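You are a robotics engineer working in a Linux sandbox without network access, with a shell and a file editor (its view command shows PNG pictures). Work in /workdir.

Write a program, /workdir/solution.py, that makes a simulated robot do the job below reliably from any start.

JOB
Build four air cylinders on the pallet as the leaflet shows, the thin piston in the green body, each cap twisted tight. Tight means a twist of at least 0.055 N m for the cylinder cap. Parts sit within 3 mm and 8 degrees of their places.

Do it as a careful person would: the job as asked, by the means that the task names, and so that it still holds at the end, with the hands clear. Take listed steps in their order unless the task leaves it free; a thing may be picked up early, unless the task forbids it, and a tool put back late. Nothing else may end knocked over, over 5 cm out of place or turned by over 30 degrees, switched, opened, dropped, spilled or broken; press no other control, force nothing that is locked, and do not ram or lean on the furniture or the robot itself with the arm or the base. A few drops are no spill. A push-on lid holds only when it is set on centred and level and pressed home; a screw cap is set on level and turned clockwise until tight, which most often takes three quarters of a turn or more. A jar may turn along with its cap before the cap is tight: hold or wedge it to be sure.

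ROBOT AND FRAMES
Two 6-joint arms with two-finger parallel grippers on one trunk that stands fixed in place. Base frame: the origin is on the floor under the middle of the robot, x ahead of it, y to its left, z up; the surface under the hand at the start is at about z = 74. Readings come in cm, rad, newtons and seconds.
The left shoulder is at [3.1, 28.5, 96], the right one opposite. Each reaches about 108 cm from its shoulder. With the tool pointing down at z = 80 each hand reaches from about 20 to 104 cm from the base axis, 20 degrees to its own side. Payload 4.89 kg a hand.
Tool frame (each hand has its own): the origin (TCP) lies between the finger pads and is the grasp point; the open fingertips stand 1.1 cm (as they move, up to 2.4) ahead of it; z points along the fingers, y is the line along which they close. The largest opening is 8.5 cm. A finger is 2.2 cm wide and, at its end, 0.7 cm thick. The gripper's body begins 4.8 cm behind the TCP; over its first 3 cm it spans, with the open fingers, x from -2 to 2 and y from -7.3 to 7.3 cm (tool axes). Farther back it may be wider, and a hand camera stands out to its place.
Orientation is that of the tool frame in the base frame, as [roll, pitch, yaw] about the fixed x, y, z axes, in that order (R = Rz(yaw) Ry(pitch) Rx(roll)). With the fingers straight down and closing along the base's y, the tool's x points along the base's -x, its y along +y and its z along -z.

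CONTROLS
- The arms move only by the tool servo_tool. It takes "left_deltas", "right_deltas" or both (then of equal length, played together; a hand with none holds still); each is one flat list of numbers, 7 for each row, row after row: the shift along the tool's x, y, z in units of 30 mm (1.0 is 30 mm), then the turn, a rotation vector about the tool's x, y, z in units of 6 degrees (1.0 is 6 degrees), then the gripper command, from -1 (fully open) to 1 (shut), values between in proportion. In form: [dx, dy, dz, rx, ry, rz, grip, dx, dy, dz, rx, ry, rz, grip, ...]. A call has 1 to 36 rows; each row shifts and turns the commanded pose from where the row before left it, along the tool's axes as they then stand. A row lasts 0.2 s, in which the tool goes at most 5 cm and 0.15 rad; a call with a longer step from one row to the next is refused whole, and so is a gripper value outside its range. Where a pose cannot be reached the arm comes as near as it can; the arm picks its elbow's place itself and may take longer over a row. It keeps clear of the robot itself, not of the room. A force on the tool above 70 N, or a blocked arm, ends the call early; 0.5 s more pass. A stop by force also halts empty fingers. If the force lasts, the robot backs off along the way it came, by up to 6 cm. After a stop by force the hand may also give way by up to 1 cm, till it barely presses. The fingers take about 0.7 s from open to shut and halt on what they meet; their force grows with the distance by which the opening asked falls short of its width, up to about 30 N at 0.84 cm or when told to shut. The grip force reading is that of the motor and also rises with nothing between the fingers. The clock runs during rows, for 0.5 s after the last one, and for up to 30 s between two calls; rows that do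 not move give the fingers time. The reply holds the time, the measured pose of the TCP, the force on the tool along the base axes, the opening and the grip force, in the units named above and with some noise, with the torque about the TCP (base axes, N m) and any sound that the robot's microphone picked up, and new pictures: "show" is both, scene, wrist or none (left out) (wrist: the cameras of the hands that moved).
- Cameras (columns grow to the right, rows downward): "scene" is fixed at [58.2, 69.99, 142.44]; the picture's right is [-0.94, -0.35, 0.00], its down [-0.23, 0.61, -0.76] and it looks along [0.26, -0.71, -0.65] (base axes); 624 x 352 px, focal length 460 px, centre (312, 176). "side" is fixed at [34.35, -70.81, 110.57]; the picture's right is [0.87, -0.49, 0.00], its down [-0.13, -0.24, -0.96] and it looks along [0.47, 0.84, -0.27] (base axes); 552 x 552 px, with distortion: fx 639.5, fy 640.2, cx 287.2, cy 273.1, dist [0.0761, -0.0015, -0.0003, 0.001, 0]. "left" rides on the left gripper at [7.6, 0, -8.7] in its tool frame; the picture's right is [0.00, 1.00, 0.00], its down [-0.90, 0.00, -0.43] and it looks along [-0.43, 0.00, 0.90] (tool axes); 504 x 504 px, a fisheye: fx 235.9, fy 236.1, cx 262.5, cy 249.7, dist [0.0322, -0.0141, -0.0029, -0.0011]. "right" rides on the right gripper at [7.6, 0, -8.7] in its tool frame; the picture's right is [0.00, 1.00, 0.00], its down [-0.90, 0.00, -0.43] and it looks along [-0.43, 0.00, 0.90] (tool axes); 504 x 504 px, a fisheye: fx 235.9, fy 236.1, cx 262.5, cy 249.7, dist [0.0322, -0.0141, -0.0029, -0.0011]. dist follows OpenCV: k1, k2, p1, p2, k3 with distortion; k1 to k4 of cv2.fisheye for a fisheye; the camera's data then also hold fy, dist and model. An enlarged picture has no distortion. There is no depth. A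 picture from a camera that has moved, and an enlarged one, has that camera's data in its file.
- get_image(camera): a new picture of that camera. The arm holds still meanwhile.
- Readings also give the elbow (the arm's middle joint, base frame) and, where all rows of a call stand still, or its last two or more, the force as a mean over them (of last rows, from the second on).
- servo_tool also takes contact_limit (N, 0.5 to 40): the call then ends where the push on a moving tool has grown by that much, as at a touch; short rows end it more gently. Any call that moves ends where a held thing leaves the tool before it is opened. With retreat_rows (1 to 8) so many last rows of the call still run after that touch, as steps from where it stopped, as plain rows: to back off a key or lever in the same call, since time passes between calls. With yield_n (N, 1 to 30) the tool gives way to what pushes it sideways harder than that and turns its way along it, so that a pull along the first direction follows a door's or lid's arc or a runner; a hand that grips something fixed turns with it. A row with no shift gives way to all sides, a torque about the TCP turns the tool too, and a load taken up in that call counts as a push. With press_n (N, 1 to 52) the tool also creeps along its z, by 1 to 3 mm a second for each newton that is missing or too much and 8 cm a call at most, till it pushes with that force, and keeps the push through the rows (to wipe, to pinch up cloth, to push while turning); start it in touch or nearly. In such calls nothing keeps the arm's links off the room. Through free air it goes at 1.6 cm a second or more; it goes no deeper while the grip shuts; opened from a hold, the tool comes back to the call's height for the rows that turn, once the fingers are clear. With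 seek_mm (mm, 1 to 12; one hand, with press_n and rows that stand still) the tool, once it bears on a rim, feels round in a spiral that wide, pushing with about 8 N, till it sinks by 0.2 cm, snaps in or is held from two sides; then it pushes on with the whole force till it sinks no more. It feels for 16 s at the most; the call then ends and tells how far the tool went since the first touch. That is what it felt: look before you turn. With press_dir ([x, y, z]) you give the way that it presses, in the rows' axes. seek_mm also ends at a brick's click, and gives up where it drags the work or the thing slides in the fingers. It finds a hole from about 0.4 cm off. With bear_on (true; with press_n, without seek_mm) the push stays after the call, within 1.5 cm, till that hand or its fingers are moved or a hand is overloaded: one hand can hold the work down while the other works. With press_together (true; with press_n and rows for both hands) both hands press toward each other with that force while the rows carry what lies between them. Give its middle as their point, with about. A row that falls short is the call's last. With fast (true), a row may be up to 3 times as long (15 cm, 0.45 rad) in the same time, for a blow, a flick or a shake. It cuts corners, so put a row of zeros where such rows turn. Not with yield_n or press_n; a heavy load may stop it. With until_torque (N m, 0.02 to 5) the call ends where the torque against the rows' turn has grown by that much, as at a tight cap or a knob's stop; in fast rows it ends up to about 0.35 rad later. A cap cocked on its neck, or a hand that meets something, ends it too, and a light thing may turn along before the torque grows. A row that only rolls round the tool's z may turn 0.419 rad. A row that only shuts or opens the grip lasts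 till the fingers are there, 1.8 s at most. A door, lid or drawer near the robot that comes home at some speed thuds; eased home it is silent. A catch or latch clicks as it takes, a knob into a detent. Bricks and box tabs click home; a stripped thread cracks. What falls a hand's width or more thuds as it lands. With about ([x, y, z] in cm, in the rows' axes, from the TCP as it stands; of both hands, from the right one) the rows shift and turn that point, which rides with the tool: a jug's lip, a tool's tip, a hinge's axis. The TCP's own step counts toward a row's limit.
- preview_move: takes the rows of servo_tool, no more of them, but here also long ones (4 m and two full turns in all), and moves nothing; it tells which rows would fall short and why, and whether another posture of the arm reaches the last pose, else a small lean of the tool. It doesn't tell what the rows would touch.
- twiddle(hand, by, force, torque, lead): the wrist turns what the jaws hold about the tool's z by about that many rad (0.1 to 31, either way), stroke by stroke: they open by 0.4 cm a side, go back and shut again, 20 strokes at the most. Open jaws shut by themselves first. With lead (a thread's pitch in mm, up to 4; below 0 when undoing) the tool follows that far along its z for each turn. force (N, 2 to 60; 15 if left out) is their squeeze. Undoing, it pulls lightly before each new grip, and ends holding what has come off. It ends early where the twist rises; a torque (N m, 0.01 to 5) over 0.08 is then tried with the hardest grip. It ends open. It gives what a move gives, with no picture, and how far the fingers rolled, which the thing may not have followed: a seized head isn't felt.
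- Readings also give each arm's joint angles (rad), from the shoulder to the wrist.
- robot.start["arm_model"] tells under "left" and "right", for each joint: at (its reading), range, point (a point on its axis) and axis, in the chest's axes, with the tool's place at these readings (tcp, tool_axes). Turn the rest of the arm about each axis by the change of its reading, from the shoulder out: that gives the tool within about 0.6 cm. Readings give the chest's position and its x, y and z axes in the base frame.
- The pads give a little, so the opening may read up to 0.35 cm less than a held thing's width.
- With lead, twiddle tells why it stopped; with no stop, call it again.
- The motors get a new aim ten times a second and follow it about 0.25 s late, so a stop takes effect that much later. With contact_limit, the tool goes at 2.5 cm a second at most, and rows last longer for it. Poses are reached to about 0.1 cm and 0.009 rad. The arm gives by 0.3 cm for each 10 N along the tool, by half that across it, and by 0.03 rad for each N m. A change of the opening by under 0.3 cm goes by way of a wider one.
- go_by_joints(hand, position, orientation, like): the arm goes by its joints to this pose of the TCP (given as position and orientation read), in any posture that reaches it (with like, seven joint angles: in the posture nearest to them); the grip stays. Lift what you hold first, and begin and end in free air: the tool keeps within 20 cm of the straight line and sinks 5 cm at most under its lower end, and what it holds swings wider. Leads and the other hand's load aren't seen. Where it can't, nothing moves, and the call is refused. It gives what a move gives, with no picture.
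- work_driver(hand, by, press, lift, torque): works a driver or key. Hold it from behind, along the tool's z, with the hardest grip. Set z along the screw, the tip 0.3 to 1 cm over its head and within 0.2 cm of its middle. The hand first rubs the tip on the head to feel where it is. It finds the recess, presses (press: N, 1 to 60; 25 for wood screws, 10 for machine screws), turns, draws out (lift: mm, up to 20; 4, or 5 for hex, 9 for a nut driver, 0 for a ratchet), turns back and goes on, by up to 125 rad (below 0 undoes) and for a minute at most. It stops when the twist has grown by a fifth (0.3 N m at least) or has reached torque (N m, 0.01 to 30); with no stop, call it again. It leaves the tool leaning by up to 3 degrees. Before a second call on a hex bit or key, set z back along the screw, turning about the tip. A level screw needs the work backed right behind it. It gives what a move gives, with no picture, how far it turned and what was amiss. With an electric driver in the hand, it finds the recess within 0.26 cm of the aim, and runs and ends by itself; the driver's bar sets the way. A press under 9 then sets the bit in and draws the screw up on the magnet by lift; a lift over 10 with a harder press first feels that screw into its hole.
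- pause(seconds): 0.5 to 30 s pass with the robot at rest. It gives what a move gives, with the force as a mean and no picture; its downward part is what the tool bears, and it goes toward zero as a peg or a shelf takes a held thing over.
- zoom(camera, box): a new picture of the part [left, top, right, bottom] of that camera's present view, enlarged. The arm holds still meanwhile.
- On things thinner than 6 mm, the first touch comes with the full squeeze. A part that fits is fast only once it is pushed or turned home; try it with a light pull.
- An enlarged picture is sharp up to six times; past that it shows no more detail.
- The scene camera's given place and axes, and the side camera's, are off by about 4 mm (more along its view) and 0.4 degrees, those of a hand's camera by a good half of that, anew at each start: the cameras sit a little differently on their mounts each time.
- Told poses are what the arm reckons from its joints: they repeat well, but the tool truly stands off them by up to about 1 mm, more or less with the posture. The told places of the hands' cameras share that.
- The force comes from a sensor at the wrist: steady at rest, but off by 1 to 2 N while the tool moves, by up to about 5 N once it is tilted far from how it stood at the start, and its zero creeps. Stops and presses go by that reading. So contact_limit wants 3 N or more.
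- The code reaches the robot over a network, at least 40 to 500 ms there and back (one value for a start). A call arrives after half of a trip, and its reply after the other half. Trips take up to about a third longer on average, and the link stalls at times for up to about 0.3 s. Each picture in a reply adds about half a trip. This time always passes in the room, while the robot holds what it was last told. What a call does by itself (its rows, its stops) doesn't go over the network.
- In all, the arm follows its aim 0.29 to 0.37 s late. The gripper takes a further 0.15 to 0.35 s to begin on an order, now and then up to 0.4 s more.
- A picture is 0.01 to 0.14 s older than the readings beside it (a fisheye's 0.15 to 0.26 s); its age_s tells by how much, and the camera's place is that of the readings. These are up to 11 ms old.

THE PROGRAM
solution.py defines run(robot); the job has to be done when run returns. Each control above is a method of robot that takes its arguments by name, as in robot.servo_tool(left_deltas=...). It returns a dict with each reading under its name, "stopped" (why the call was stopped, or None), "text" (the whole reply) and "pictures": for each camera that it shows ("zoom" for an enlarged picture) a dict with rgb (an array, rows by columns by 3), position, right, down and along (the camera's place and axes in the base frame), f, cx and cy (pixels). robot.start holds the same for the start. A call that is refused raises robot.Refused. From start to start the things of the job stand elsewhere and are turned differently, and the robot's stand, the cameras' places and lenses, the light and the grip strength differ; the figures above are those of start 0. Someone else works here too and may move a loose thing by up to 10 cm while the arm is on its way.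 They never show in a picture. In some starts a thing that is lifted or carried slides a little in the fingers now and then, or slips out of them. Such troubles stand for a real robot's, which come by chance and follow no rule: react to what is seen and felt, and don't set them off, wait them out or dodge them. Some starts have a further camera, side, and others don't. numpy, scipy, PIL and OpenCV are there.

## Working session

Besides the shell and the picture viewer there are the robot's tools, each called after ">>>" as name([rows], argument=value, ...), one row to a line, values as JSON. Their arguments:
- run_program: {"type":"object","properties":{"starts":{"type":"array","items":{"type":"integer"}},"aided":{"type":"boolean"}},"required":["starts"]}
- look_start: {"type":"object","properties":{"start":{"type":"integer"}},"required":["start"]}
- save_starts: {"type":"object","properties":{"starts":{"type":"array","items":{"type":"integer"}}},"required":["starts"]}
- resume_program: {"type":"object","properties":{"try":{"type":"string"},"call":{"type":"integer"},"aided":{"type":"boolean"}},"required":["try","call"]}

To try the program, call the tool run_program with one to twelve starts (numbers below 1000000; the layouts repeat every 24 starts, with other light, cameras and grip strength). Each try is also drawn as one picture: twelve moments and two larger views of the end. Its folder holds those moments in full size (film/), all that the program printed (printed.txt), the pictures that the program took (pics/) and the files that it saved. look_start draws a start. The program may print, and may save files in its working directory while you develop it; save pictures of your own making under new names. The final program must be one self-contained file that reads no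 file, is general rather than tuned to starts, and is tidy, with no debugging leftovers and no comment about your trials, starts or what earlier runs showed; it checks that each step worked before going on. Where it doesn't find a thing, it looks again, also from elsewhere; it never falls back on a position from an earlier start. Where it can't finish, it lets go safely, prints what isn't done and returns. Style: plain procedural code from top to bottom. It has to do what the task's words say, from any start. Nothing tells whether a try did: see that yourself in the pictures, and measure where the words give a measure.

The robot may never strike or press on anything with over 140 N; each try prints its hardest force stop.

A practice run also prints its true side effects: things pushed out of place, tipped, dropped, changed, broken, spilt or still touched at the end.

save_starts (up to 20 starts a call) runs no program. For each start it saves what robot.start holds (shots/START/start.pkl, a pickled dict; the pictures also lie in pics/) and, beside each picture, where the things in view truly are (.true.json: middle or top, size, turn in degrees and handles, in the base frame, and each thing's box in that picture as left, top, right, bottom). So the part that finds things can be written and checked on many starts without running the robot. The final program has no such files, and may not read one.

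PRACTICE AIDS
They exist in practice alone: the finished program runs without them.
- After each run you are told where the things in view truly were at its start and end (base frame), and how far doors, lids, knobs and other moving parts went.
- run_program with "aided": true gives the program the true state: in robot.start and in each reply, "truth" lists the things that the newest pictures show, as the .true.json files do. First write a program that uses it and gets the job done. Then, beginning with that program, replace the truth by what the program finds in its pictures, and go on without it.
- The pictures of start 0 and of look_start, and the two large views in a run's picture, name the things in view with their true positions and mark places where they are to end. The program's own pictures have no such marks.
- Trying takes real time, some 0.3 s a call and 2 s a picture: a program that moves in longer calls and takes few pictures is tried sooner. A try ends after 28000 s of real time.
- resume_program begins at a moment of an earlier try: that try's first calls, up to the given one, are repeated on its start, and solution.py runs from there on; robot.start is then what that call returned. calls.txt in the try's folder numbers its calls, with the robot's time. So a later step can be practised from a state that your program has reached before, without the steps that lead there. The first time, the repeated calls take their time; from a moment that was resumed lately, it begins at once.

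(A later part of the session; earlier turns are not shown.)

```bash
cd /workdir && cat dev/p5*.py
```

```text
def hand_spheres(gap):
    """The hand as spheres in the tool frame: x, y, z, radius."""
    tip, half = tip_depth(gap), gap / 2
    finger = [(half + 0.35, tip - 0.4, 0.4), (half + 0.35, tip - 1.5, 0.4), (half + 0.9, tip - 2.8, 0.6),
              (half + 1.6, tip - 4.3, 1.0), (half + 2.2, tip - 5.4, 1.2), (5.6, -7.5, 1.6)]
    return [(x, s * y, z, r) for y, z, r in finger for x in (-0.7, 0.7) for s in (-1, 1)] + HAND_BODY


def obstacles(spare=None):
    """All that stands in the way, as posts. What stands at the point spare is left out, and the pallet under it."""
    things = [(*middle_of(p)[:2], PARTS[p["kind"]][1] + 0.4 * (1 - abs(p["axes"][2, 2])),
               middle_of(p)[2] + extent(p["kind"], p["axes"][2])) for p in state["parts"]]
    things += [(*p["place"][:2], 2.0, PALLET_TOP + 2.4) for p in state["pockets"] if p["contents"]]
    things = [t for t in things if spare is None or np.hypot(t[0] - spare[0], t[1] - spare[1]) > 1]
    if state["pallet"] and (spare is None or not on_pallet(spare, 0)):
        position, axes = state["pallet"]
        things += [(*p[:2], 0.7, PALLET_TOP) for p in position + grid(0.9, 5.5, 8.2, 0) @ axes.T]
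    return np.vstack([state["fixed"], *things])


def clearance(centres, radius, posts):
    """How far balls stay from the posts and, unless they are as small as the fingers, from the table."""
    low, high = centres.min(axis=0) - radius - 5, centres.max(axis=0) + radius + 5
    near = posts[np.all((posts[:, :2] > low[:2]) & (posts[:, :2] < high[:2]), axis=1) & (posts[:, 3] > low[2])]
    aside = np.maximum(np.linalg.norm(centres[:, None, :2] - near[:, :2], axis=2) - near[:, 2], 0)
    above = np.maximum(centres[:, 2:] - near[:, 3], 0)
    least = np.hypot(aside, above).min(axis=1, initial=99)
    return (np.minimum(least, centres[:, 2] - TABLE) if radius > 1.5 else least) - radius


def room(hand, poses, spheres, posts):
    """For each pose, how far (up to 3 cm) hand and arm stay from the posts and the arm from its limits.

    What the arm lacks counts threefold, since only the hand feels a touch.
    """
    positions, axes = (np.array(v) for v in zip(*poses))
    side = SIDES[hand]
    shoulder = np.array([6, 42 * side, 96])
    wrist = positions - 24.2 * axes[:, :, 2] - shoulder
    heading = np.arctan2(wrist[:, 1], wrist[:, 0]) + side * np.arcsin(13.4 / np.hypot(wrist[:, 0], wrist[:, 1]))
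    outward = side * np.column_stack([-np.sin(heading), np.cos(heading), 0 * heading])
    across = np.cross(axes[:, :, 2], side * outward)
    wrist += 13.4 * outward - 10 * unit(across)
    stretch = np.linalg.norm(wrist, axis=1)
    bend = np.sqrt(np.maximum(40.85 ** 2 - stretch ** 2 / 4, 0))
    elbow = 0.52 * wrist + bend[:, None] * unit(np.cross(wrist, side * outward))
    roll = np.arccos(np.clip(-np.sum(unit(across) * axes[:, :, 0], axis=1), -1, 1))
    arm = np.min([STRETCH - stretch, 20 * (3.0 - roll), 20 * (np.linalg.norm(across, axis=1) - 0.3),
                  *(clearance(shoulder + wrist - d * outward, 6.2, posts) for d in (-0.5, 6.5, 13.4)),
                  *(clearance(shoulder + wrist + t * (elbow - wrist), 5, posts) for t in (0.2, 0.4, 0.6, 0.8))], axis=0)
    gripper = [clearance(positions + axes @ s[:3], s[3], posts) for s in np.array(spheres)]
    return np.min([arm, 3 * arm, *gripper], axis=0, initial=3)


def tip_pose(tip, yaw, tilt, gap):
    """The tool's pose with a point between its fingertips, the nearer to their lower corners the more it leans."""
    axes = tool_axes(yaw, tilt)
    return tip - axes @ [np.clip(0.02 * tilt, -0.9, 0.9), 0, tip_depth(gap)], axes


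def best_yaw(hand, tip, tilt, gap, sweep=0):
    """The yaw that leaves the most room at a point and above it, also when turned on by sweep: (room, yaw)."""
    yaws = np.arange(-120 - sweep, 121, 5)
    poses = [tip_pose(tip + up * UP, yaw + turn, tilt, gap)
             for yaw in yaws for up in (0, HOVER) for turn in {0, sweep / 2, sweep}]
    rooms = room(hand, poses, hand_spheres(gap), obstacles(tip)).reshape(len(yaws), -1).min(axis=1)
    best = np.argmax(np.minimum(rooms, 1.5) - 0.002 * np.abs(yaws + sweep / 2))
    return min(rooms[best], 1.5), yaws[best]


def grip_height(kind):
    return PARTS[kind][0] - GRIPS[family(kind)][1]


def mouth_of(pocket):
    """The middle of the opening that takes a pocket's next part."""
    height = PARTS[pocket["wanted"][0]][0] - POCKET_DEPTH if pocket["contents"] else 0
    return np.array([*pocket["place"][:2], PALLET_TOP + height])


def plan_carry(kind, start, goal, steepest):
    """The hand and lean that best serve a part at both places: (room, hand, tilt, first yaw, second yaw)."""
    plans, gap = [], 2 * PARTS[kind][1] + 1.2
    for hand in SIDES:
        for tilt in np.arange(0, steepest + 1, 2.5):
            first, yaw = best_yaw(hand, start + grip_height(kind) * UP, tilt, gap)
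            second, end_yaw = best_yaw(hand, goal + grip_height(kind) * UP, tilt, gap, -25 * (kind == "cap"))
            least = min(first, second)
            merit = least + 0.2 * (first + second) - 0.02 * tilt + 0.002 * SIDES[hand] * (start[1] + goal[1])
            plans.append((merit, (least, hand, tilt, yaw, end_yaw)))
            if least >= 1.5:
                break
    return max(plans, key=lambda plan: plan[0])[1]


def plan_drag(part):
    """The best way to draw a body nearer with one fingertip on its top: (room, hand, opening, pose, shift).

    The other finger is the nearer one, as far off as keeps it clear of the table.
    """
    height, radius, _ = PARTS[part["kind"]]
    posts, plans = obstacles(part["foot"]), []
    for hand, tilt, side in product(SIDES, range(16, 41), (-1, 1)):
        gap, options = (height - 0.3) / np.sin(np.radians(tilt)) - 0.7, []
        tip = (0, side * gap / 2, tip_depth(gap))
        for yaw, heading in product(range(-30, 31, 5), (0, -0.4, 0.4)):
            axes, back = tool_axes(yaw, tilt) @ turned(side * np.pi / 2), -turned(heading)[:, 0]
            options.append(((part["foot"] + height * UP + 0.7 * back - axes @ tip, axes), 6 * back))
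        poses = [(position + s, axes) for (position, axes), shift in options for s in (HOVER * UP, 0, shift / 2, shift)]
        rooms = room(hand, poses, hand_spheres(gap) + [(*tip, radius)], posts).reshape(-1, 4).min(axis=1)
        plans += [(left, hand, gap, *option) for left, option in zip(rooms, options)]
    return max(plans, key=lambda plan: plan[0] - 0.5 * failures_at(plan[3][0], plan[3][1][:, 1]))


def free_spot(y=0):
    """A free place on the table before the pallet, near a given y; both hands reach the middle."""
    middle, posts = state["pallet"][0], obstacles()
    places = np.array([middle[0] - 13, middle[1], TABLE]) + grid(1.0, 3, 22, 0)
    apart = (np.linalg.norm(places[:, None, :2] - posts[:, :2], axis=2) - posts[:, 2]).min(axis=1)
    return places[np.argmax(np.minimum(apart, 6) - 0.05 * np.abs(places[:, 1] - y))]


def grip_pose(part, yaw, tilt):
    """How the fingers take a part by its widest piece, however it lies: the pose, the width, how much they cover."""
    kind, axis, middle, axes = part["kind"], part["axes"][:, 2], middle_of(part), tool_axes(yaw, tilt)
    x, y, z = axes.T
    _, low, high = cylinders(kind)[0]
    point = part["foot"] + (low + high) / 2 * axis
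    point = point + y * ((middle - point) @ y)
    point = point - x * np.clip(0.04 * tilt * abs(axis[2]) - 0.45 * (x @ axis), -0.9, 0.9)
    width = extent(kind, y @ part["axes"]) + extent(kind, -y @ part["axes"])
    rims = [mouth_of(p)[2] for p in state["pockets"] if p["contents"] and np.linalg.norm((p["place"] - middle)[:2]) < 1]
    ground = max([middle[2] - extent(kind, -part["axes"][2]), *rims])
    depth = min(0.6, (point[2] - 1.1 * abs(x[2]) - ground - 0.12) / -z[2])
    return point + (depth - tip_depth(width)) * z, axes, width, depth + abs(axis @ z) * (high - low) / 2


def grips_on(part, hand):
    """The grips by which a hand can take a fallen part: (merit, room, pose, width, opening).

    A square grip, centred and wide open, is best; the others serve where there is no room for it or it has failed.
    """
    axis, posts = part["axes"][:, 2], obstacles(middle_of(part))
    for yaw in np.degrees(np.arctan2(axis[1], axis[0])) + np.arange(0, 360, 15):
        grips, (aside, across, _) = [], tool_axes(yaw, 0).T
        for tilt in TILTS:
            position, axes, width, cover = grip_pose(part, yaw, tilt)
            merit = 2 * min(cover, 0.42) - 0.004 * abs(tilt) - 2 * min((axis @ across) ** 2, 1 - (axis @ across) ** 2)
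            grips += [(merit - abs(s), position + s * aside, axes) for s in (0, -0.55, 0.55) if cover > 0.12]
        for slack in (1.2, 0.5) * bool(grips):
            poses = [(position + up * UP, axes) for _, position, axes in grips for up in (0, HOVER)]
            rooms = room(hand, poses, hand_spheres(width + slack), posts).reshape(-1, 2).min(axis=1)
            for (merit, position, axes), left in zip(grips, rooms):
                merit += 0.8 * slack + 2 * min(left, 0.4) + 6 * min(left, 0.1) - 1.2 * failures_at(position, across)
                yield merit, left, (position, axes), width, width + slack


def failures_at(position, across=None):
    """How many grips have failed near a place; with across, only those that closed along much the same line."""
    return sum(np.linalg.norm(position - p) < 4 and (across is None or abs(across @ y) > 0.94)
               for p, y in state["failed"])


def plan_righting(part):
    """The grip, and the way of setting down, that leave a fallen part most nearly upright.

    Returns the room that is left, the hand, the grip, and the place, yaw and tilt to set down with.
    """
    kind, plans = part["kind"], []
    foot, axes = end_for_end(kind, part["foot"], part["axes"])
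    either_way = [part] + [{"kind": kind, "foot": foot, "axes": axes}] * (kind == "spring")
    ups = np.array([tool_axes(0, tilt)[2] for tilt in TILTS])
    for hand in SIDES:
        places = [free_spot(y * SIDES[hand]) for y in (12, 0, -12)]
        ends = [max(((*best_yaw(hand, spot + 0.3 * UP, tilt, 2 * PARTS[kind][1] + 1), tilt, spot) for spot in places),
                    key=lambda end: end[0]) for tilt in TILTS]
        ease = np.array([2 * min(left, 0.8) - 0.004 * abs(tilt) for left, _, tilt, _ in ends])
        for lying in either_way:
            for merit, first, (position, axes), *widths in grips_on(lying, hand):
                merits = merit + ease - np.arccos(np.clip(ups @ axes.T @ lying["axes"][:, 2], -1, 1))
                second, yaw, tilt, spot = ends[np.argmax(merits)]
                plans.append((merits.max(), (min(first, second), hand, (position, axes, *widths), (spot, yaw, tilt))))
    return max(plans, key=lambda plan: plan[0], default=(0, (-np.inf, None, None, None)))[1]


def viewpoints(place):
    """Up to three poses, each with its hand, that show a place from different sides, past fingers and other things."""
    target, posts, options, chosen = place + 0.8 * UP, obstacles(), [], []
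    for yaw, tilt, aside, distance in product(range(-90, 91, 30), (-30, -5, 20), (-0.45, 0, 0.45), (19, 26)):
        axes = tool_axes(yaw, tilt)
        sight = axes @ unit(np.array([-0.15, aside, 1]))
        clear = np.minimum(clearance(target - np.outer(np.arange(1, 7), sight), 0, posts), 2).mean()
        options.append((1.5 * clear - 0.003 * abs(yaw) - 0.05 * distance - 2 * abs(sight[2] + 0.9), sight,
                        (target - distance * sight - axes @ CAMERA_PLACE, axes)))
    rooms = {hand: room(hand, [pose for _, _, pose in options], hand_spheres(2.3), posts) for hand in SIDES}
    options = [(merit + 0.3 * (hand == state["hand"]), sight, hand, pose)
               for hand in SIDES for (merit, sight, pose), left in zip(options, rooms[hand]) if left > 1]
    for _ in range(3 * bool(options)):
        chosen.append(max(options, key=lambda o: o[0] + sum(
            3 * min(np.linalg.norm(o[1] - c[1]), 0.6) + 0.3 * (o[2] == c[2]) for c in chosen)))
    return [(hand, pose) for _, _, hand, pose in chosen]


def plan_hover(point, gap, sweep=0):
    """The best way to stand over a point and to turn there by sweep: (room, yaw, hand, tilt)."""
    plans = [(*best_yaw(hand, point, tilt, gap, sweep), hand, tilt) for hand in SIDES for tilt in range(0, 36, 5)]
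    return max(plans, key=lambda p: p[0] - 0.03 * p[3] + 0.2 * (p[2] == state["hand"]))


def ways(start, goal):
    """Ways between two poses at carrying height: the plainest first, then drawn back, upright or turning round."""
    (yaw, tilt), (end_yaw, end_tilt) = yaw_and_tilt(start[1]), yaw_and_tilt(goal[1])
    shortest = (end_yaw - yaw + 180) % 360 - 180
    for turn, lean, (limit, level) in product((shortest, shortest - np.copysign(360, shortest)), (1, 0),
                                              ((120, 0), (86, 0), (78, 0), (70, 8))):
        first, last = (np.array([min(p[0], limit), p[1], max(p[2], CARRY_HEIGHT + level)]) for p in (start[0], goal[0]))
        middle = [(first + t * (last - first), tool_axes(yaw + t * turn, lean * (tilt + t * (end_tilt - tilt))))
                  for t in np.linspace(0, 1, 2 + int(abs(turn) / 40))]
        stops = [start, (first, start[1]), *middle[lean:len(middle) - lean], (last, goal[1]), goal]
        yield [pose for a, b in zip(stops, stops[1:]) for pose in line(a, b, 3.0)]


def best_way(hand, start, goal, spheres, posts):
    """The first way between two poses that leaves room enough, or else the roomiest one: (room, poses)."""
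    enough, best = min(*room(hand, [start, goal], spheres, posts), 1.0) - 0.1, (-np.inf, None)
    for poses in ways(start, goal):
        least = room(hand, poses, spheres, posts).min()
        if least > best[0] + 0.1:
            best = (least, poses)
        if least > enough:
            break
    return best


def plan_way(hand, start, goal, spheres):
    """The way between two poses, through the open space over the table's front where that is roomier: (room, poses)."""
    posts, open_space = obstacles(), (np.array([72, 10 * SIDES[hand], 98.0]), tool_axes(0, 0))
    least, poses = best_way(hand, start, goal, spheres, posts)
    if least < 0.1:
        legs = [best_way(hand, *ends, spheres, posts) for ends in ((start, open_space), (open_space, goal))]
        if min(legs[0][0], legs[1][0]) > least + 0.3:
            note("  detour", hand, np.array([least, legs[0][0], legs[1][0]]).round(1))
            least, poses = min(legs[0][0], legs[1][0]), legs[0][1] + legs[1][1]
    if least < min(room(hand, [start], spheres, posts)[0] - 0.3, LEAST_ROOM):
        raise Trouble(f"the {hand} hand has no clear way")
    return least, poses


def travel(hand, position, axes):
    """Go to a pose; where the way is tight, slowly and feeling."""
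    gap = float(reading(hand, "finger_gap"))
    spheres = hand_spheres(gap) + [(0, 0, tip_depth(gap), gap / 2)] * bool(state["held"])
    least, poses = plan_way(hand, state["aim"][hand], (position, axes), spheres)
    note("  travel", hand, position.round(1), round(least, 1)) if least < 0.4 else None
    glide(hand, poses, **({"contact_limit": 10} if least < 0.1 else {}))


def park(hand):
    travel(hand, np.array([52, 36 * SIDES[hand], 104.0]), tool_axes(0, 0))


def use(hand):
    """Make way for a hand: the one that worked before it goes aside."""
    if state["hand"] not in (hand, None):
        park(state["hand"])
    state["hand"] = hand


def hover(point, gap, sweep=0):
    """Bring the better placed hand over a point. Returns that hand."""
    _, yaw, hand, tilt = plan_hover(point, gap, sweep)
    note("hover", point.round(1), "%.1f" % _, yaw, hand, tilt)
    use(hand)
    set_gap(hand, gap)
    travel(hand, *tip_pose(point + HOVER * UP, yaw, tilt, gap))
    return hand
```

```bash
cd /workdir && cat dev/p6*.py dev/p7*.py
```

```text
def overview(ys):
    """Pictures of the table from above, two from each of these places along it."""
    views = []
    for y in ys:
        hand = "left" if y > 0 else "right"
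        use(hand)
        set_gap(hand, 8.5)
        axes = tool_axes(0, 5)
        travel(hand, np.array([76, y, 114]) - axes @ CAMERA_PLACE, axes)
        views += [look(hand, np.array([x, y, TABLE]), 15) for x in (70, 93)]
    note("overview", ys, [save(v, "tile") and 0 for v in views][0])
    return views


def locate_pallet(views):
    """Find the pallet and so its pockets; its label tells at first which way round it stands. Returns whether found."""
    plan = plan_view(views, PALLET_TOP)
    position, axes, share = find_pallet(plan)
    note("pallet", position, "%.2f" % share)
    if share < 0.45:
        return False
    if not state["pallet"]:
        label = [*LABEL[:2], 0] + grid(0.1, 0.5, 2.3, 0)
        contrasts = [contrast_at(plan, position + label @ (axes @ turned(a)).T) for a in (0, np.pi)]
        if max(contrasts) < 2 * min(contrasts):
            return False
        axes = axes @ turned(np.pi * np.argmax(contrasts))
    state["pallet"] = (position, axes)
    for pocket in state["pockets"]:
        pocket["place"] = position + axes @ [*pocket["seat"], 0]
    return True


def missing(kind):
    """How many parts of a kind are still needed beyond those whose places are known."""
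    needed = sum(p["wanted"][len(p["contents"]):].count(kind) for p in state["pockets"])
    return needed - sum(p["kind"] == kind for p in state["parts"])


def find_fallen(views, kind, place):
    """The part of a kind that close views show near a place, unless it is a known one or has dropped into its place.

    Among the things of the next workplace, some of which look alike, it has to be seen more surely.
    """
    rests = np.array([*place[:2], PALLET_TOP - 1.2]) + grid(0.25, 3.25, 3.25, 2.25) * [1, 1, 1.62]
    foot, axes, share = fit_fallen([without_known(view, kind) for view in views], kind, rests)
    home = any(kind in p["wanted"][:len(p["contents"]) + 1] and np.linalg.norm((foot - p["place"])[:2]) < 0.35
               and foot[2] < mouth_of(p)[2] - 0.2 for p in state["pockets"])
    strange = state["mapped"] and np.hypot(*(state["fixed"][:, :2] - foot[:2]).T).min() < 1.5
    note("EXAMINE", kind, place.round(1), (foot + PARTS[kind][0] / 2 * axes[:, 2]).round(2), axes[:, 2].round(2), "%.2f" % share, "home" * home, "strange" * int(strange))
    if home or share < (0.42 if kind == "spring" else 0.55) + 0.17 * strange:
        return None
    return {"kind": kind, "foot": foot, "axes": axes}


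def examine(kind, place):
    """Look from several sides for a part that lies near a place in any way, and add it to the known ones."""
    views = []
    for hand, pose in viewpoints(place):
        use(hand)
        set_gap(hand, 2.3)
        try:
            travel(hand, *pose)
            views.append(look(hand, place + UP, 6.5))
        except Trouble as trouble:
            print(f"One view of the {kind} is left out, as {trouble}.")
    note("", [save({**v, "kind": kind, "place": place}, "stray") and 0 for v in views] and "", end="")
    part = find_fallen(views, kind, place) if views else None
    if part:
        state["parts"].append(part)
    return part


def has_dropped_in(pocket):
    """If a part of the kind that a pocket needs next is missing, look whether it has dropped into its place there."""
    layer = len(pocket["contents"])
    if layer == 4 or not missing(pocket["wanted"][layer]):
        return False
    if is_seated(hover(mouth_of(pocket), 8.5), pocket, layer):
        pocket["contents"].append(pocket["wanted"][layer])
    return len(pocket["contents"]) > layer


def map_obstacles(views):
    """Take all that is no part as an obstacle, for good once every part has been found."""
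    if not state["mapped"]:
        state["fixed"] = np.vstack([state["leaflets"], find_others(views)])
        state["mapped"] = not any(map(missing, PARTS))


def survey(near=None):
    """Find the pallet, the parts still needed and the obstacles; look again from elsewhere for what is missing.

    near: where something went wrong. Every part that has moved since the last survey is then looked at closely.
    """
    views, known, located = [], state["parts"], False
    for ys in ((38, 14, -10, -32), (-42, -21, 6, 26, 46)):
        views += overview(ys)
        if not locate_pallet(views):
            continue
        state["leaflets"], state["parts"], located = find_leaflets(views), [], True
        for kind in filter(missing, PARTS):
            same = [p for p in known if p["kind"] == kind and p["axes"][2, 2] > 0.99]
            found = [p for p in find_parts(views, kind) if near is None or parts_at(p["foot"], same, 0)]
            state["parts"] += found[:missing(kind)]
        map_obstacles(views)
        note("parts", " ".join("%s(%.0f,%.0f)" % (p["kind"][:4], *p["foot"][:2]) for p in state["parts"]))
        for pocket in state["pockets"]:
            if near is not None and np.linalg.norm((pocket["place"] - near)[:2]) < 12:
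                has_dropped_in(pocket)
        for kind in filter(missing, PARTS):
            for place in likely_places(views, kind, state["pallet"][0] if near is None else near)[:missing(kind) + 4]:
                if examine(kind, place) and not missing(kind):
                    break
            map_obstacles(views)
        if not any(map(missing, PARTS)):
            break
    if not located:
        raise Trouble("the pallet was not found")


def forget(part):
    state["parts"] = [p for p in state["parts"] if p is not part]


def grasp(hand, part, width, tolerance):
    """Shut the fingers on a part and lift it."""
    position, axes = tool_pose(hand)
    gap = set_gap(hand, max(width - 1.0, 0))
    note("  gap", gap, width, reading(hand, "gripper_force"))
    if abs(gap - width) > tolerance:
        raise Trouble(f"the fingers missed the {part['kind']}")
    state["held"] = {"kind": part["kind"], "gap": gap, "foot": axes.T @ (part["foot"] - position) * [1, 0, 1],
                     "axes": axes.T @ part["axes"]}
    move(hand, position + HOVER * UP, step=1.2)


def see_standing(hand, kind, foot, reach):
    """Measure the foot of a part that stands within reach of where it was."""
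    height, radius, _ = PARTS[kind]
    view = look(hand, foot + 0.7 * height * UP, radius + reach + 0.9)
    place, _, share = fit_part([view], kind, foot, np.eye(3), reach, (1, 1, 0.1, 1e-4, 1e-4))
    note("  see", kind, place, "%.2f" % share, save(view, "pick") and "")
    if share < LEAST_SHARE[family(kind)]:
        raise Trouble(f"the {kind} is not where it was")
    return np.array([*place[:2], foot[2] if foot[2] > TABLE + 0.3 else TABLE])


def pick(hand, part, yaw, tilt):
    """Take a part that stands upright."""
    kind, foot = part["kind"], part["foot"]
    height, radius, _ = PARTS[kind]
    width = GRIPS[family(kind)][0]
    lift = grip_height(kind) * UP
    set_gap(hand, 2 * radius + 1.2)
    travel(hand, *tip_pose(foot + lift + HOVER * UP, yaw, tilt, width))
    forget(part)
    for reach, above in ((1.0, height - lift[2] + 1.0), (0.2, 0.0)):
        foot = see_standing(hand, kind, foot, reach)
        aim, goal = state["aim"][hand], tip_pose(foot + lift + above * UP, yaw, tilt, width)
        if follow(hand, line(aim, goal, 0.5 if above else 0.3), contact_limit=4):
            note("  touch", tool_pose(hand)[0] - goal[0], reading(hand, "ft_force"))
            if np.linalg.norm(tool_pose(hand)[0] - goal[0]) > 0.2:
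                raise Trouble(f"the hand touched something on its way to the {kind}")
    grasp(hand, {"kind": kind, "foot": foot, "axes": np.eye(3)}, width, 0.25)


def held_foot(hand):
    position, axes = tool_pose(hand)
    return position + axes @ state["held"]["foot"]


def see_held(hand, view):
    """Measure how the part sits in the fingers, and hide it in the picture.

    A part that seems to have shifted sideways may have slid down instead: the better fit decides.
    """
    held, spread = state["held"], (0.15, 0.1, 0.15, 0.03, 0.03)
    height, radius, _ = PARTS[held["kind"]]
    position, axes = tool_pose(hand)
    fits = [fit_part([view], held["kind"], held_foot(hand), axes @ held["axes"], 0.2, spread)]
    if np.linalg.norm((fits[0][0] - held_foot(hand))[:2]) > 0.14:
        fits.append(fit_part([view], held["kind"], held_foot(hand) - 0.3 * UP, axes @ held["axes"], 0.08, spread))
    foot, upright, share = max(fits, key=lambda fit: fit[2])
    note("  held", foot - held_foot(hand), np.degrees(upright[:2, 2]).round(1), "%.2f" % share, "gap", view["gap"], end="")
    if share < LEAST_SHARE[family(held["kind"])] or upright[2, 2] < np.cos(0.055):
        raise Trouble(f"the {held['kind']} does not sit right in the fingers")
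    held.update(foot=axes.T @ (foot - position), axes=axes.T @ upright)
    top = 0.45 if "piston" in held["kind"] else height
    outline = foot + np.vstack([ring("", radius + 0.06, z)[1] for z in (-0.03, top)]) @ upright.T
    cv2.fillConvexPoly(view["hidden"], cv2.convexHull(np.rint(project(view, outline)).astype(np.int32)), 255)


def see_mouth(view, pocket, reach):
    """Measure the middle of the opening that takes a pocket's next part."""
    mouth, spread = mouth_of(pocket), (1, 1, 0.05, 1e-4, 1e-4)
    if pocket["contents"]:
        height = PARTS[pocket["wanted"][0]][0] * UP
        place, _, share = fit_part([view], pocket["wanted"][0], mouth - height, np.eye(3), reach, spread)
        place = place + height
    else:
        place, _ = best_shift(view, pocket_model, mouth, np.eye(3), grid(0.04, reach, reach, 0), 0.04)
        place, _, share = fit_model([view], pocket_model, place, np.eye(3), [*spread, 1e-4])
    note("  mouth", place - mouth, "%.2f" % share)
    if share < 0.4:
        raise Trouble("the pocket is not where it was")
    pocket["place"] = np.array([*place[:2], PALLET_TOP])
    return place


def bring_over(hand, point):
    """Bring the foot of the held part down to a point, each time by the same way, so that the arm's error repeats."""
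    goal, axes = state["aim"][hand][0] + point - held_foot(hand), state["aim"][hand][1]
    way = np.array([[-0.3, -0.3, 0.5]] * 2 + [[0, 0, 0.5]] * 2 + [[0, 0, 0.25], [0, 0, 0]])
    for gain in (1.0, 0.6, 0.6):
        poses = line(state["aim"][hand], (goal + 0.5 * UP, axes), 0.8) + [(goal + shift, axes) for shift in way]
        if follow(hand, poses, settle=0):
            raise Trouble("the hand was stopped over the pocket")
        miss = held_foot(hand) - point
        note("  miss", miss, end="")
        if np.linalg.norm(miss[:2]) < 0.03:
            break
        goal = goal - gain * miss


def let_go(hand):
    set_gap(hand, float(reading(hand, "finger_gap")) + 1.0)
    state["held"] = None
    rise(hand, HOVER)


def sink(hand, mouth, least, most):
    """Lower the held part into an opening; if it meets the rim, push, then feel round. Returns whether it went in."""
    bring_over(hand, mouth + 0.15 * UP)
    lower(hand, most + 0.15)
    note("\n  sunk", held_foot(hand) - mouth, reading(hand, "ft_force"))
    rim = max(mouth[2], held_foot(hand)[2])
    for push in ({"press_n": 4}, {"press_n": 7, "seek_mm": 3}):
        if rim - held_foot(hand)[2] < least:
            follow(hand, [state["aim"][hand]], settle=3, press_dir=downward(hand), **push)
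            note("  sought", push, held_foot(hand) - mouth, reading(hand, "ft_force"), extra(state["now"]))
    return rim - held_foot(hand)[2] > least


def is_seated(hand, pocket, layer):
    """Look whether the part of a layer sits in its place in a pocket, and the body under it in its own."""
    body, kind = pocket["wanted"][0], pocket["wanted"][layer]
    view = look(hand, pocket["place"] + (PARTS[body][0] - POCKET_DEPTH) * UP, 3.2)
    note("", save(view, "done") and "", end="")
    outermost, foot = (kind, foot_in(pocket, layer)) if kind == "cap" else (body, foot_in(pocket, 0))
    place, axes, share = fit_part([view], outermost, foot, np.eye(3), 0.6, (1, 1, 0.5, 0.05, 0.05))
    note("  seated", place - foot, np.degrees(axes[:2, 2]).round(1), "%.2f" % share)
    if share < 0.45 or axes[2, 2] < np.cos(0.05) or not -0.35 < place[2] - foot[2] < 0.27:
        return False
    pocket["place"] = np.array([*place[:2], PALLET_TOP])
    if kind == body:
        return True
    if kind == "cap":
        top = project(view, place + ring("", 1.4, PARTS[kind][0])[1])
        return np.median(sample(channel(view, "yellow"), top) / (sample(channel(view, "grey"), top) + 1)) > 0.25
    foot = place + foot_in(pocket, layer) - foot_in(pocket, 0)
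    spins = np.arange(16) * np.pi / 8 if kind == "spring" else [0]
    score = max(best_shift(view, top_model(kind), foot, turned(a), grid(0.04, 0.3, 0.3, 0), 0.04)[1] for a in spins)
    note("  top %.2f" % score)
    return score > 0.38


def insert(hand, pocket, yaw, tilt):
    """Put the held part into a pocket or into the body there.

    A cap is not lifted for another try, as it may have caught the body and would pull it out.
    """
    kind = state["held"]["kind"]
    least, most = {"body": (POCKET_DEPTH - 0.2, POCKET_DEPTH + 0.3), "cap": (CAP_SKIRT - 0.2, CAP_SKIRT + 0.3)}.get(
        family(kind), (0.4, grip_height(kind) + 0.2))
    axes = tool_axes(yaw, tilt)
    travel(hand, mouth_of(pocket) + HOVER * UP - axes @ state["held"]["foot"], axes)
    for attempt in range(4):
        view = look(hand, (mouth_of(pocket) + held_foot(hand)) / 2 + 0.5 * UP, 3.2 if attempt else 4.2)
        note("", save(view, "ins") and "", end="")
        see_held(hand, view)
        mouth = see_mouth(view, pocket, 0.25 if attempt else 0.9)
        if attempt and (sink(hand, mouth, least, most) or kind == "cap"):
            break
        move(hand, state["aim"][hand][0] + mouth + (2.2 if kind == "cap" else 0.8) * UP - held_foot(hand), step=1.0)
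    else:
        raise Trouble(f"the {kind} would not go in")
    if kind == "cap":
        bear(hand, mouth_of(pocket), 6)
        bear(hand, mouth_of(pocket), 6, 25)
    elif family(kind) != "body":
        rise(hand, 0.1)
    let_go(hand)
    if not is_seated(hand, pocket, len(pocket["contents"])):
        raise Trouble(f"the {kind} is not seen in its place")
    pocket["contents"].append(kind)


def set_down(hand, spot, yaw, tilt):
    """Lower the held part until it touches the table, and let it go. Returns where its foot then was."""
    axes = tool_axes(yaw, tilt)
    travel(hand, spot + 7 * UP - axes @ state["held"]["foot"], axes)
    if not lower(hand, 4.5, 0.4):
        lower(hand, 3.5)
    foot = held_foot(hand)
    note("  set down", foot, reading(hand, "finger_gap"))
    let_go(hand)
    return np.array([*foot[:2], TABLE])


def stand_up(part):
    """Turn a fallen part over in the fingers and set it on the table. Returns it as it then lies."""
    kind = part["kind"]
    least, hand, grip, setting = plan_righting(part)
    if least < LEAST_ROOM:
        raise Trouble(f"the fallen {kind} cannot be reached")
    position, axes, width, opening = grip
    note("RIGHT", kind, middle_of(part).round(1), "room %.1f" % least, hand, yaw_and_tilt(axes).round(0), "width %.2f %.2f" % (width, opening), setting, "t", state["now"]["time"])
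    state["failed"].append((position, axes[:, 1]))
    use(hand)
    set_gap(hand, opening)
    travel(hand, position + HOVER * UP, axes)
    forget(part)
    lower(hand, HOVER, 0.25)
    if tool_pose(hand)[0][2] > position[2] + 0.7:
        raise Trouble(f"the hand touched something on its way to the {kind}")
    grasp(hand, part, width - 0.3, 0.7)
    state["failed"].pop()
    part = examine(kind, set_down(hand, *setting))
    if part is None:
        raise Trouble(f"the {kind} is not where it was set down")
    return part


def drag(part):
    """Draw a body that is too far off to be gripped nearer. Returns it as it then stands."""
    kind = part["kind"]
    least, hand, gap, (position, axes), shift = plan_drag(part)
    note("DRAG", kind, part["foot"].round(1), "room %.1f" % least, hand, "gap %.1f" % gap, axes[:, 2], axes[:, 0], shift, "t", state["now"]["time"])
    if least < LEAST_ROOM:
        raise Trouble(f"the {kind} cannot be reached")
    state["failed"].append((position, axes[:, 1]))
    use(hand)
    set_gap(hand, gap)
    travel(hand, position + HOVER * UP, axes)
    forget(part)
    foot = see_standing(hand, kind, part["foot"], 1.0)
    position = position + foot - part["foot"]
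    move(hand, position + 0.7 * UP, step=0.7)
    if not lower(hand, 1.6) or tool_pose(hand)[0][2] > position[2] + 0.35:
        note("  drag no touch", tool_pose(hand)[0] - position, reading(hand, "ft_force"))
        raise Trouble(f"the fingertip did not come down on the {kind}")
    note("  drag touch", tool_pose(hand)[0] - position, reading(hand, "ft_force"))
    aim = state["aim"][hand]
    follow(hand, line(aim, (aim[0] + shift, aim[1]), 0.4), press_n=4, press_dir=downward(hand))
    note("  dragged", tool_pose(hand)[0] - position, reading(hand, "ft_force"), extra(state["now"]))
    rise(hand, HOVER)
    part = examine(kind, foot + shift)
    if part is None:
        raise Trouble(f"the {kind} did not come along")
    return part


def load_on(hand, point):
    """The force on the tool (N), and last the torque on it about the upright through a point (N m)."""
    force, lever = reading(hand, "ft_force"), (tool_pose(hand)[0] - point) / 100
    return np.append(force, (reading(hand, "ft_torque") + np.cross(lever, force))[2])


def bear(hand, middle, force, degrees=0, ease=0):
    """Press straight down, shifted by ease, and turn clockwise about the upright through middle."""
    aim, axes = state["aim"][hand]
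    turns = [turned(-a) for a in np.linspace(0, np.radians(degrees), max(int(degrees / 2.5), 4) + 1)[1:]]
    poses = [(middle + turn @ (aim + ease - middle), turn @ axes) for turn in turns]
    follow(hand, poses, settle=0, press_n=force, press_dir=downward(hand))
    note("  bear", force, degrees, tool_pose(hand)[0].round(2), load_on(hand, middle), reading(hand, "finger_gap"), state["now"]["stopped"] or "")


def tighten(pocket):
    """Turn a cap home with the fingertips on its top: their push keeps the body from turning along."""
    hand = hover(mouth_of(pocket) + CAP_RISE * UP, PRESS_GAP, -70)
    if not is_seated(hand, pocket, 3):
        if is_seated(hand, pocket, 2):
            pocket["contents"].pop()
        raise Trouble("the cap is not seen in its place")
    top, axes = mouth_of(pocket) + CAP_RISE * UP, state["aim"][hand][1]
    move(hand, top + 0.7 * UP - axes @ [1.1 * (axes[2, 0] < -0.05), 0, tip_depth(PRESS_GAP)], step=1.5)
    zero = np.mean([load_on(hand, top) for _ in range(3) if call("pause", seconds=0.5)], axis=0)
    if not lower(hand, 1.2):
        raise Trouble("the fingertips found no cap")
    note("  zero", zero, "touch", tool_pose(hand)[0] + axes @ [1.1 * (axes[2, 0] < -0.05), 0, tip_depth(PRESS_GAP)] - top)
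    hard_turns, level = 0, tool_pose(hand)[0][2]
    note("", (twists := []) or "", end="")
    for force, degrees in ((18, 0), (33, 0), (46, 0), (46, 35)) + ((46, 7),) * 5:
        bear(hand, top, force, degrees, GIVE[0] * (load_on(hand, top) - zero)[:3] * [1, 1, 0])
        hard_turns += degrees > 0 and (load_on(hand, top) - zero)[3] > TWIST
        note("", twists.append((load_on(hand, top) - zero)[3]) or "", end="")
        if hard_turns > 2 or tool_pose(hand)[0][2] < level - 0.3:
            break
    rise(hand, HOVER)
    note("  twists", np.array(twists))
    if hard_turns < 2:
        raise Trouble("the cap did not come tight")
    if not is_seated(hand, pocket, 3):
        raise Trouble("the cap is not seen in its place")
    pocket["tight"] = True


def choose_part(kind):
    """The part of a kind to take next: one that can be had, and first of all one that lies in the way on the pallet."""
    parts = [p for p in state["parts"] if p["kind"] == kind]
    if not parts:
        raise Trouble(f"no {kind} was found")
    parts.sort(key=lambda p: (failures_at(middle_of(p)) > 4, not on_pallet(p["foot"], 0), -p["foot"][1]))
    return next((p for p in parts if plan_carry(kind, p["foot"], free_spot(), 40)[0] >= LEAST_ROOM), parts[0])


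def add_part(pocket, kind):
    """Fetch a part and put it in, by way of the table where it has fallen over or no one hand serves both places."""
    part = choose_part(kind)
    for _ in range(5):
        if part["axes"][2, 2] < 0.99:
            part = stand_up(part)
            continue
        plan, spot = plan_carry(kind, part["foot"], mouth_of(pocket), 22.5), None
        if plan[0] < 0.8:
            detour = plan_carry(kind, part["foot"], free_spot(), 40)
            if min(detour[0], plan_carry(kind, free_spot(), mouth_of(pocket), 22.5)[0]) > plan[0] + 0.3:
                plan, spot = detour, free_spot()
        least, hand, tilt, yaw, end_yaw = plan
        note("ADD", kind, part["foot"][:2].round(1), "->", mouth_of(pocket)[:2].round(1), "room %.1f" % least, hand, "tilt", tilt, "yaws", yaw, end_yaw, "via", spot, "t", state["now"]["time"])
        if least < LEAST_ROOM:
            if family(kind) != "body" or part["foot"][0] < state["pallet"][0][0]:
                raise Trouble(f"the {kind} cannot be reached")
            part = drag(part)
            continue
        use(hand)
        pick(hand, part, yaw, tilt)
        if spot is None:
            return insert(hand, pocket, end_yaw, tilt)
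        part = {"kind": kind, "foot": set_down(hand, spot, end_yaw, tilt), "axes": np.eye(3)}
        state["parts"].append(part)
    raise Trouble(f"the {kind} cannot be brought to its pocket")


def build(pocket, layer):
    """Add a layer's part to a cylinder that is ready for it, and tighten it if it is the cap."""
    if len(pocket["contents"]) == layer and not has_dropped_in(pocket):
        add_part(pocket, pocket["wanted"][layer])
    if layer == 3 and len(pocket["contents"]) == 4:
        tighten(pocket)


def recover():
    """After a failed step: go up, and set what the hand still holds on the table."""
    hand, held = state["hand"], state["held"]
    if not held or abs(reading(hand, "finger_gap") - held["gap"]) > 0.3:
        state["held"] = None
        set_gap(hand, max(float(reading(hand, "finger_gap")), 5.2))
    rise(hand, max(0, CARRY_HEIGHT - 2 - tool_pose(hand)[0][2]))
    if state["held"]:
        spot, tilt = free_spot(), yaw_and_tilt(state["aim"][hand][1])[1]
        set_down(hand, spot, best_yaw(hand, spot + UP, tilt, 5.2)[1], tilt)


def persist(step, *arguments):
    """Do a step; after trouble look at the whole table anew and try it again. Returns whether it was done."""
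    for _ in range(8):
        try:
            if state["trouble"] is not None:
                recover()
                survey(state["trouble"])
                state["trouble"] = None
            step(*arguments)
            return True
        except (Trouble, state["robot"].Refused) as trouble:
            print(f"Trouble: {trouble}.")
            note("", snap("trouble"), "t", state["now"]["time"], tool_pose(state["hand"])[0])
            state["trouble"] = tool_pose(state["hand"])[0] if state["trouble"] is None else state["trouble"]
    return False


def prepare():
    """Calibrate both hand cameras, each before another background if need be, and survey the table."""
    for hand in SIDES:
        use(hand)
        for y in (20, 12, 28):
            travel(hand, np.array([60, y * SIDES[hand], 102.0]), tool_axes(0, 0))
            if calibrate(hand):
                break
        else:
            print(f"The {hand} camera could not be calibrated; its given place is used.")
    survey()


def withdraw():
    """Let go of anything still held and take the hand out of the way."""
    try:
        if state["trouble"] is not None:
            recover()
        park(state["hand"])
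    except (Trouble, state["robot"].Refused) as trouble:
        print(f"Not done: clearing the hands, as {trouble}.")


def report():
    for number, pocket in enumerate(state["pockets"], 1):
        left = pocket["wanted"][len(pocket["contents"]):] + ("tightening",) * (not pocket["tight"])
        print(f"Cylinder {number} ({pocket['wanted'][0]}): " + (f"not done: {', '.join(left)}." if left else "done."))


def run(robot):
    begin(robot)
    if persist(prepare):
        for layer, pocket in product(range(4), sorted(state["pockets"], key=lambda p: -p["place"][1])):
            persist(build, pocket, layer)
    note("", snap("end"))
    withdraw()
    report()
```

```bash
cd /workdir && cat dev/dbg.py; ls dev; cat dev/e31.py; ls -d tries/* | tail -20
```

```text
import pickle
np.set_printoptions(precision=3, suppress=True, linewidth=200)
def extra(r):
    return " | ".join(l for l in r["text"].split("\n") if not l.startswith(("time", "left_", "right_", "chest")))[:420]
def st(h, tag=""):
    r = state["now"]; p, R = tool_pose(h)
    print(tag, "t=%.1f" % r["time"], "p", p, "aim-p", (state["aim"][h][0] - p).round(2), "rpy", np.degrees(r[h + "_orientation"]).round(1), "F", r[h + "_ft_force"], "T", r[h + "_ft_torque"], "gap", r[h + "_finger_gap"], "gf", r[h + "_gripper_force"], extra(r))
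COUNT=[0]
LOG = open("log.txt", "w")
_print = print
def note(*a, **k): _print(*[x for x in a if not (isinstance(x, str) and x == "")], **k, file=LOG, flush=True)
def print(*a, **k): _print(*a, **k); note(*a, **k)
def save(v, name):
    COUNT[0]+=1
    d={k: (x.astype(np.uint8) if k == "rgb" else x) for k, x in v.items() if k not in CHANNELS and isinstance(k, str)}
    d["meta"]=dict(hand=state.get("hand"), held=state.get("held"), pose=tool_pose(state["hand"]) if state.get("hand") else None, pockets=state.get("pockets"), parts=state.get("parts"), time=state["now"]["time"],
        state={k: x for k, x in state.items() if k not in ("robot", "now", "lens")} if name in ("done", "mark") else None)
    pickle.dump(d, open("%03d_%s.pkl" % (COUNT[0], name), "wb"))
    note("#%d" % COUNT[0], end=" ") if name != "tile" else None
    return v
def snap(name):
    for c in ("scene",):
        r = state["robot"].get_image(camera=c); COUNT[0]+=1
        cv2.imwrite("%03d_%s_%s.png" % (COUNT[0], name, c), r["pictures"][c]["rgb"][..., ::-1])
    return "#%d" % COUNT[0]
def truths():
    out = []
    for c in ("scene", "left", "right"):
        for t in state["robot"].get_image(camera=c).get("truth", []):
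            if not any(o["name"] == t["name"] and o["centre"] == t["centre"] for o in out): out.append(t)
    return out
def tfind(name, P, cam="left"):
    T = state["robot"].get_image(camera=cam)["truth"]
    t = min([t for t in T if name in t["name"]], key=lambda t: np.linalg.norm(np.array(t["centre"][:2]) - P[:2]))
    return t
def restore(robot, run, pkl, call_no=None):
    "set the state up as it was when a view was saved (resumed runs)"
    import re
    begin(robot)
    m = pickle.load(open("/workdir/runs/%s/%s" % (run, pkl), "rb"))["meta"]
    for k in m.get("state", {}): state[k] = m["state"][k]
    return m
X.npy
c1.py
c2.py
cache_10.pkl
cache_11.pkl
cache_2.pkl
cache_24.pkl
cache_25.pkl
cache_27.pkl
cache_28.pkl
cache_29.pkl
cache_31.pkl
cache_32.pkl
cache_33.pkl
cache_6.pkl
capstat.py
dbg.py
e1.py
e10.py
e11.py
e12.py
e13.py
e14.py
e15.py
e16.py
e17.py
e18.py
e19.py
e2.py
e20.py
e21.py
e22.py
e23.py
e24.py
e25.py
e26.py
e27.py
e28.py
e29.py
e3.py
e30.py
e31.py
e4.py
e5.py
e6.py
e7.py
e8.py
e9.py
ed.py
f1.py
f2.py
final.py
final_v1.txt
final_v2.txt
final_v3.txt
final_v4.txt
fingcal.pkl
lib0.py
mk.sh
mk2.sh
o1.py
off.py
p0_head.py
p1_vision.py
p2_models.py
p3_motion.py
p4_survey.py
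p5_plan.py
p6_steps.py
p7_run.py
rollcal.pkl
rollcal_t.pkl
show.py
stats.py
t1.py
t10.py
t11.py
t12.py
t13.py
t14.py
t15.py
t16.py
t17.py
t18.py
t19.py
t2.py
t20.py
t21.py
t22.py
t23.py
t24.py
t25.py
t26.py
t27.py
t28.py
t29.py
t3.py
t30.py
t31.py
t32.py
t33.py
t34.py
t35.py
t36.py
t37.py
t38.py
t39.py
t4.py
t40.py
t41.py
t42.py
t43.py
t44.py
t45.py
t5.py
t6.py
t7.py
t8.py
t9.py
unused.py
vis0.py
x.py


def run(robot):
    begin(robot)
    hand = state["hand"] = "right"
    state["grip"][hand] = float(1 - 2 * PRESS_GAP / 8.5)
    top = np.array([91.8, -3.7, 80.3])
    def show(tag):
        T = robot.get_image(camera=hand)["truth"]
        near = lambda n: min([t for t in T if n in t["name"]], key=lambda t: np.linalg.norm(t["centre"] - top))
        print(tag, tool_pose(hand)[0], yaw_and_tilt(tool_pose(hand)[1]).round(0), reading(hand, "ft_force"), reading(hand, "finger_gap"), near("cap")["centre"], near("cap")["tilt"], near("pallet")["centre"], state["now"].get("stopped"))
    show("start")
    p, axes = tool_pose(hand)
    state["aim"][hand] = (p - axes @ (GIVE * (axes.T @ reading(hand, "ft_force"))), axes)
    rise(hand, 0.1); show("unloaded")
    set_gap(hand, 6); show("open")
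    rise(hand, HOVER); show("up")ls: cannot access 'tries/*': No such file or directory
```

```bash
cd /workdir && ls runs | tail -40 && sed -n 436,456p runs/053_start306/calls.txt | cut -c1-260 && ls runs/053_start306 && cat runs/053_start306/printed.txt && grep -l "twists" runs/*/log.txt | wc -l
```

```text
050_start278
050_start279
050_start280
050_start281
050_start282
050_start283
050_start284
050_start285
050_start286
050_start287
051_start278
052_start288
052_start289
052_start290
052_start291
052_start292
052_start293
052_start294
052_start295
052_start296
052_start297
052_start298
052_start299
053_start300
053_start301
053_start302
053_start303
053_start304
053_start305
053_start306
053_start307
053_start308
053_start309
053_start310
053_start311
054_start306
055_start306
056_start306
057_start306
058_start306
436 986.6 s zoom
437 988.5 s servo_tool
438 989.9 s pause
439 991.2 s pause
440 992.6 s pause
441 995.0 s servo_tool
442 996.9 s servo_tool
443 998.7 s servo_tool
444 1000.6 s servo_tool
445 1005.2 s servo_tool
446 1007.0 s servo_tool
447 1009.3 s servo_tool
448 1011.4 s servo_tool
449 1014.7 s servo_tool
450 1016.5 s servo_tool
451 1018.2 s servo_tool
452 1023.6 s servo_tool
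453 1026.3 s servo_tool
454 1030.2 s servo_tool
455 1030.5 s zoom
456 1031.0 s zoom
calls.txt
film
film.png
pics
printed.txt
solution.py
Trouble: the left hand did not arrive (stopped in row 1 (left hand): the held thing left the tool; the commanded pose is now the measured one).
Trouble: the spring is not where it was.
Trouble: the cap did not come tight.
Trouble: the cap is not seen in its place.
Trouble: the cap is not seen in its place.
Trouble: the cap is not seen in its place.
Trouble: the cap is not seen in its place.
Trouble: the cap is not seen in its place.
Trouble: the cap is not seen in its place.
Trouble: the cap is not seen in its place.
Cylinder 1 (orange body): done.
Cylinder 2 (silver body): not done: tightening.
Cylinder 3 (green body): done.
Cylinder 4 (orange body): done.
76
```

```bash
cd /workdir && for f in runs/*/printed.txt; do n=$(grep -c "did not come tight" $f); m=$(grep -c "cap is not seen" $f); if [ $n -gt 0 -o $m -gt 0 ]; then echo $f $n $m; fi; done; ls runs | wc -l; cat dev/capstat.py
```

```text
runs/021_start26/printed.txt 7 0
runs/021_start35/printed.txt 5 0
runs/024_start52/printed.txt 1 0
runs/029_start34/printed.txt 1 0
runs/030_start79/printed.txt 1 0
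runs/031_start98/printed.txt 1 0
runs/032_start120/printed.txt 1 0
runs/033_start148/printed.txt 1 7
runs/033_start155/printed.txt 1 0
runs/039_start228/printed.txt 2 0
runs/044_start243/printed.txt 1 0
runs/048_start254/printed.txt 1 0
runs/048_start255/printed.txt 2 0
runs/048_start256/printed.txt 1 0
runs/048_start258/printed.txt 1 0
runs/050_start276/printed.txt 1 0
runs/050_start284/printed.txt 2 0
runs/051_start278/printed.txt 2 0
runs/052_start298/printed.txt 2 0
runs/053_start301/printed.txt 1 0
runs/053_start303/printed.txt 1 0
runs/053_start306/printed.txt 1 7
198
import glob,re,collections,sys,numpy as np
np.set_printoptions(precision=2,suppress=True,linewidth=220)
for R in sys.argv[1:]:
    S=[];T=[]
    for f in sorted(glob.glob(f'/workdir/runs/{R.rstrip("v")}_*/log.txt')):
        kind=None;hov=None
        for l in open(f):
            m=re.match(r'\s*ADD (.*?) \[',l)
            if m: kind=m.group(1)
            if l.startswith('hover'): hov=l.split(']')[1].strip()
            if kind=='cap' and l.startswith('  sunk'): S.append(float(re.search(r'\[(.*?)\]',l).group(1).split()[2]))
            if l.startswith('  twists'):
                t=np.array(re.search(r'\[(.*?)\]',l).group(1).split(),float); T.append((f.split('/')[3][9:],hov,t))
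    print(R,'sunk pct',np.percentile(S,[5,25,50,75,95]))
    if R[-1]=='v':
        for s,h,t in T: print(s,h,t,'' if sum(t[3:]-t[2]>0.075)>1 else 'NOT')
    print(collections.Counter(int(np.argmax(t[3:]-np.median(t[:3])>0.075)) for s,h,t in T if len(t)>3))
```

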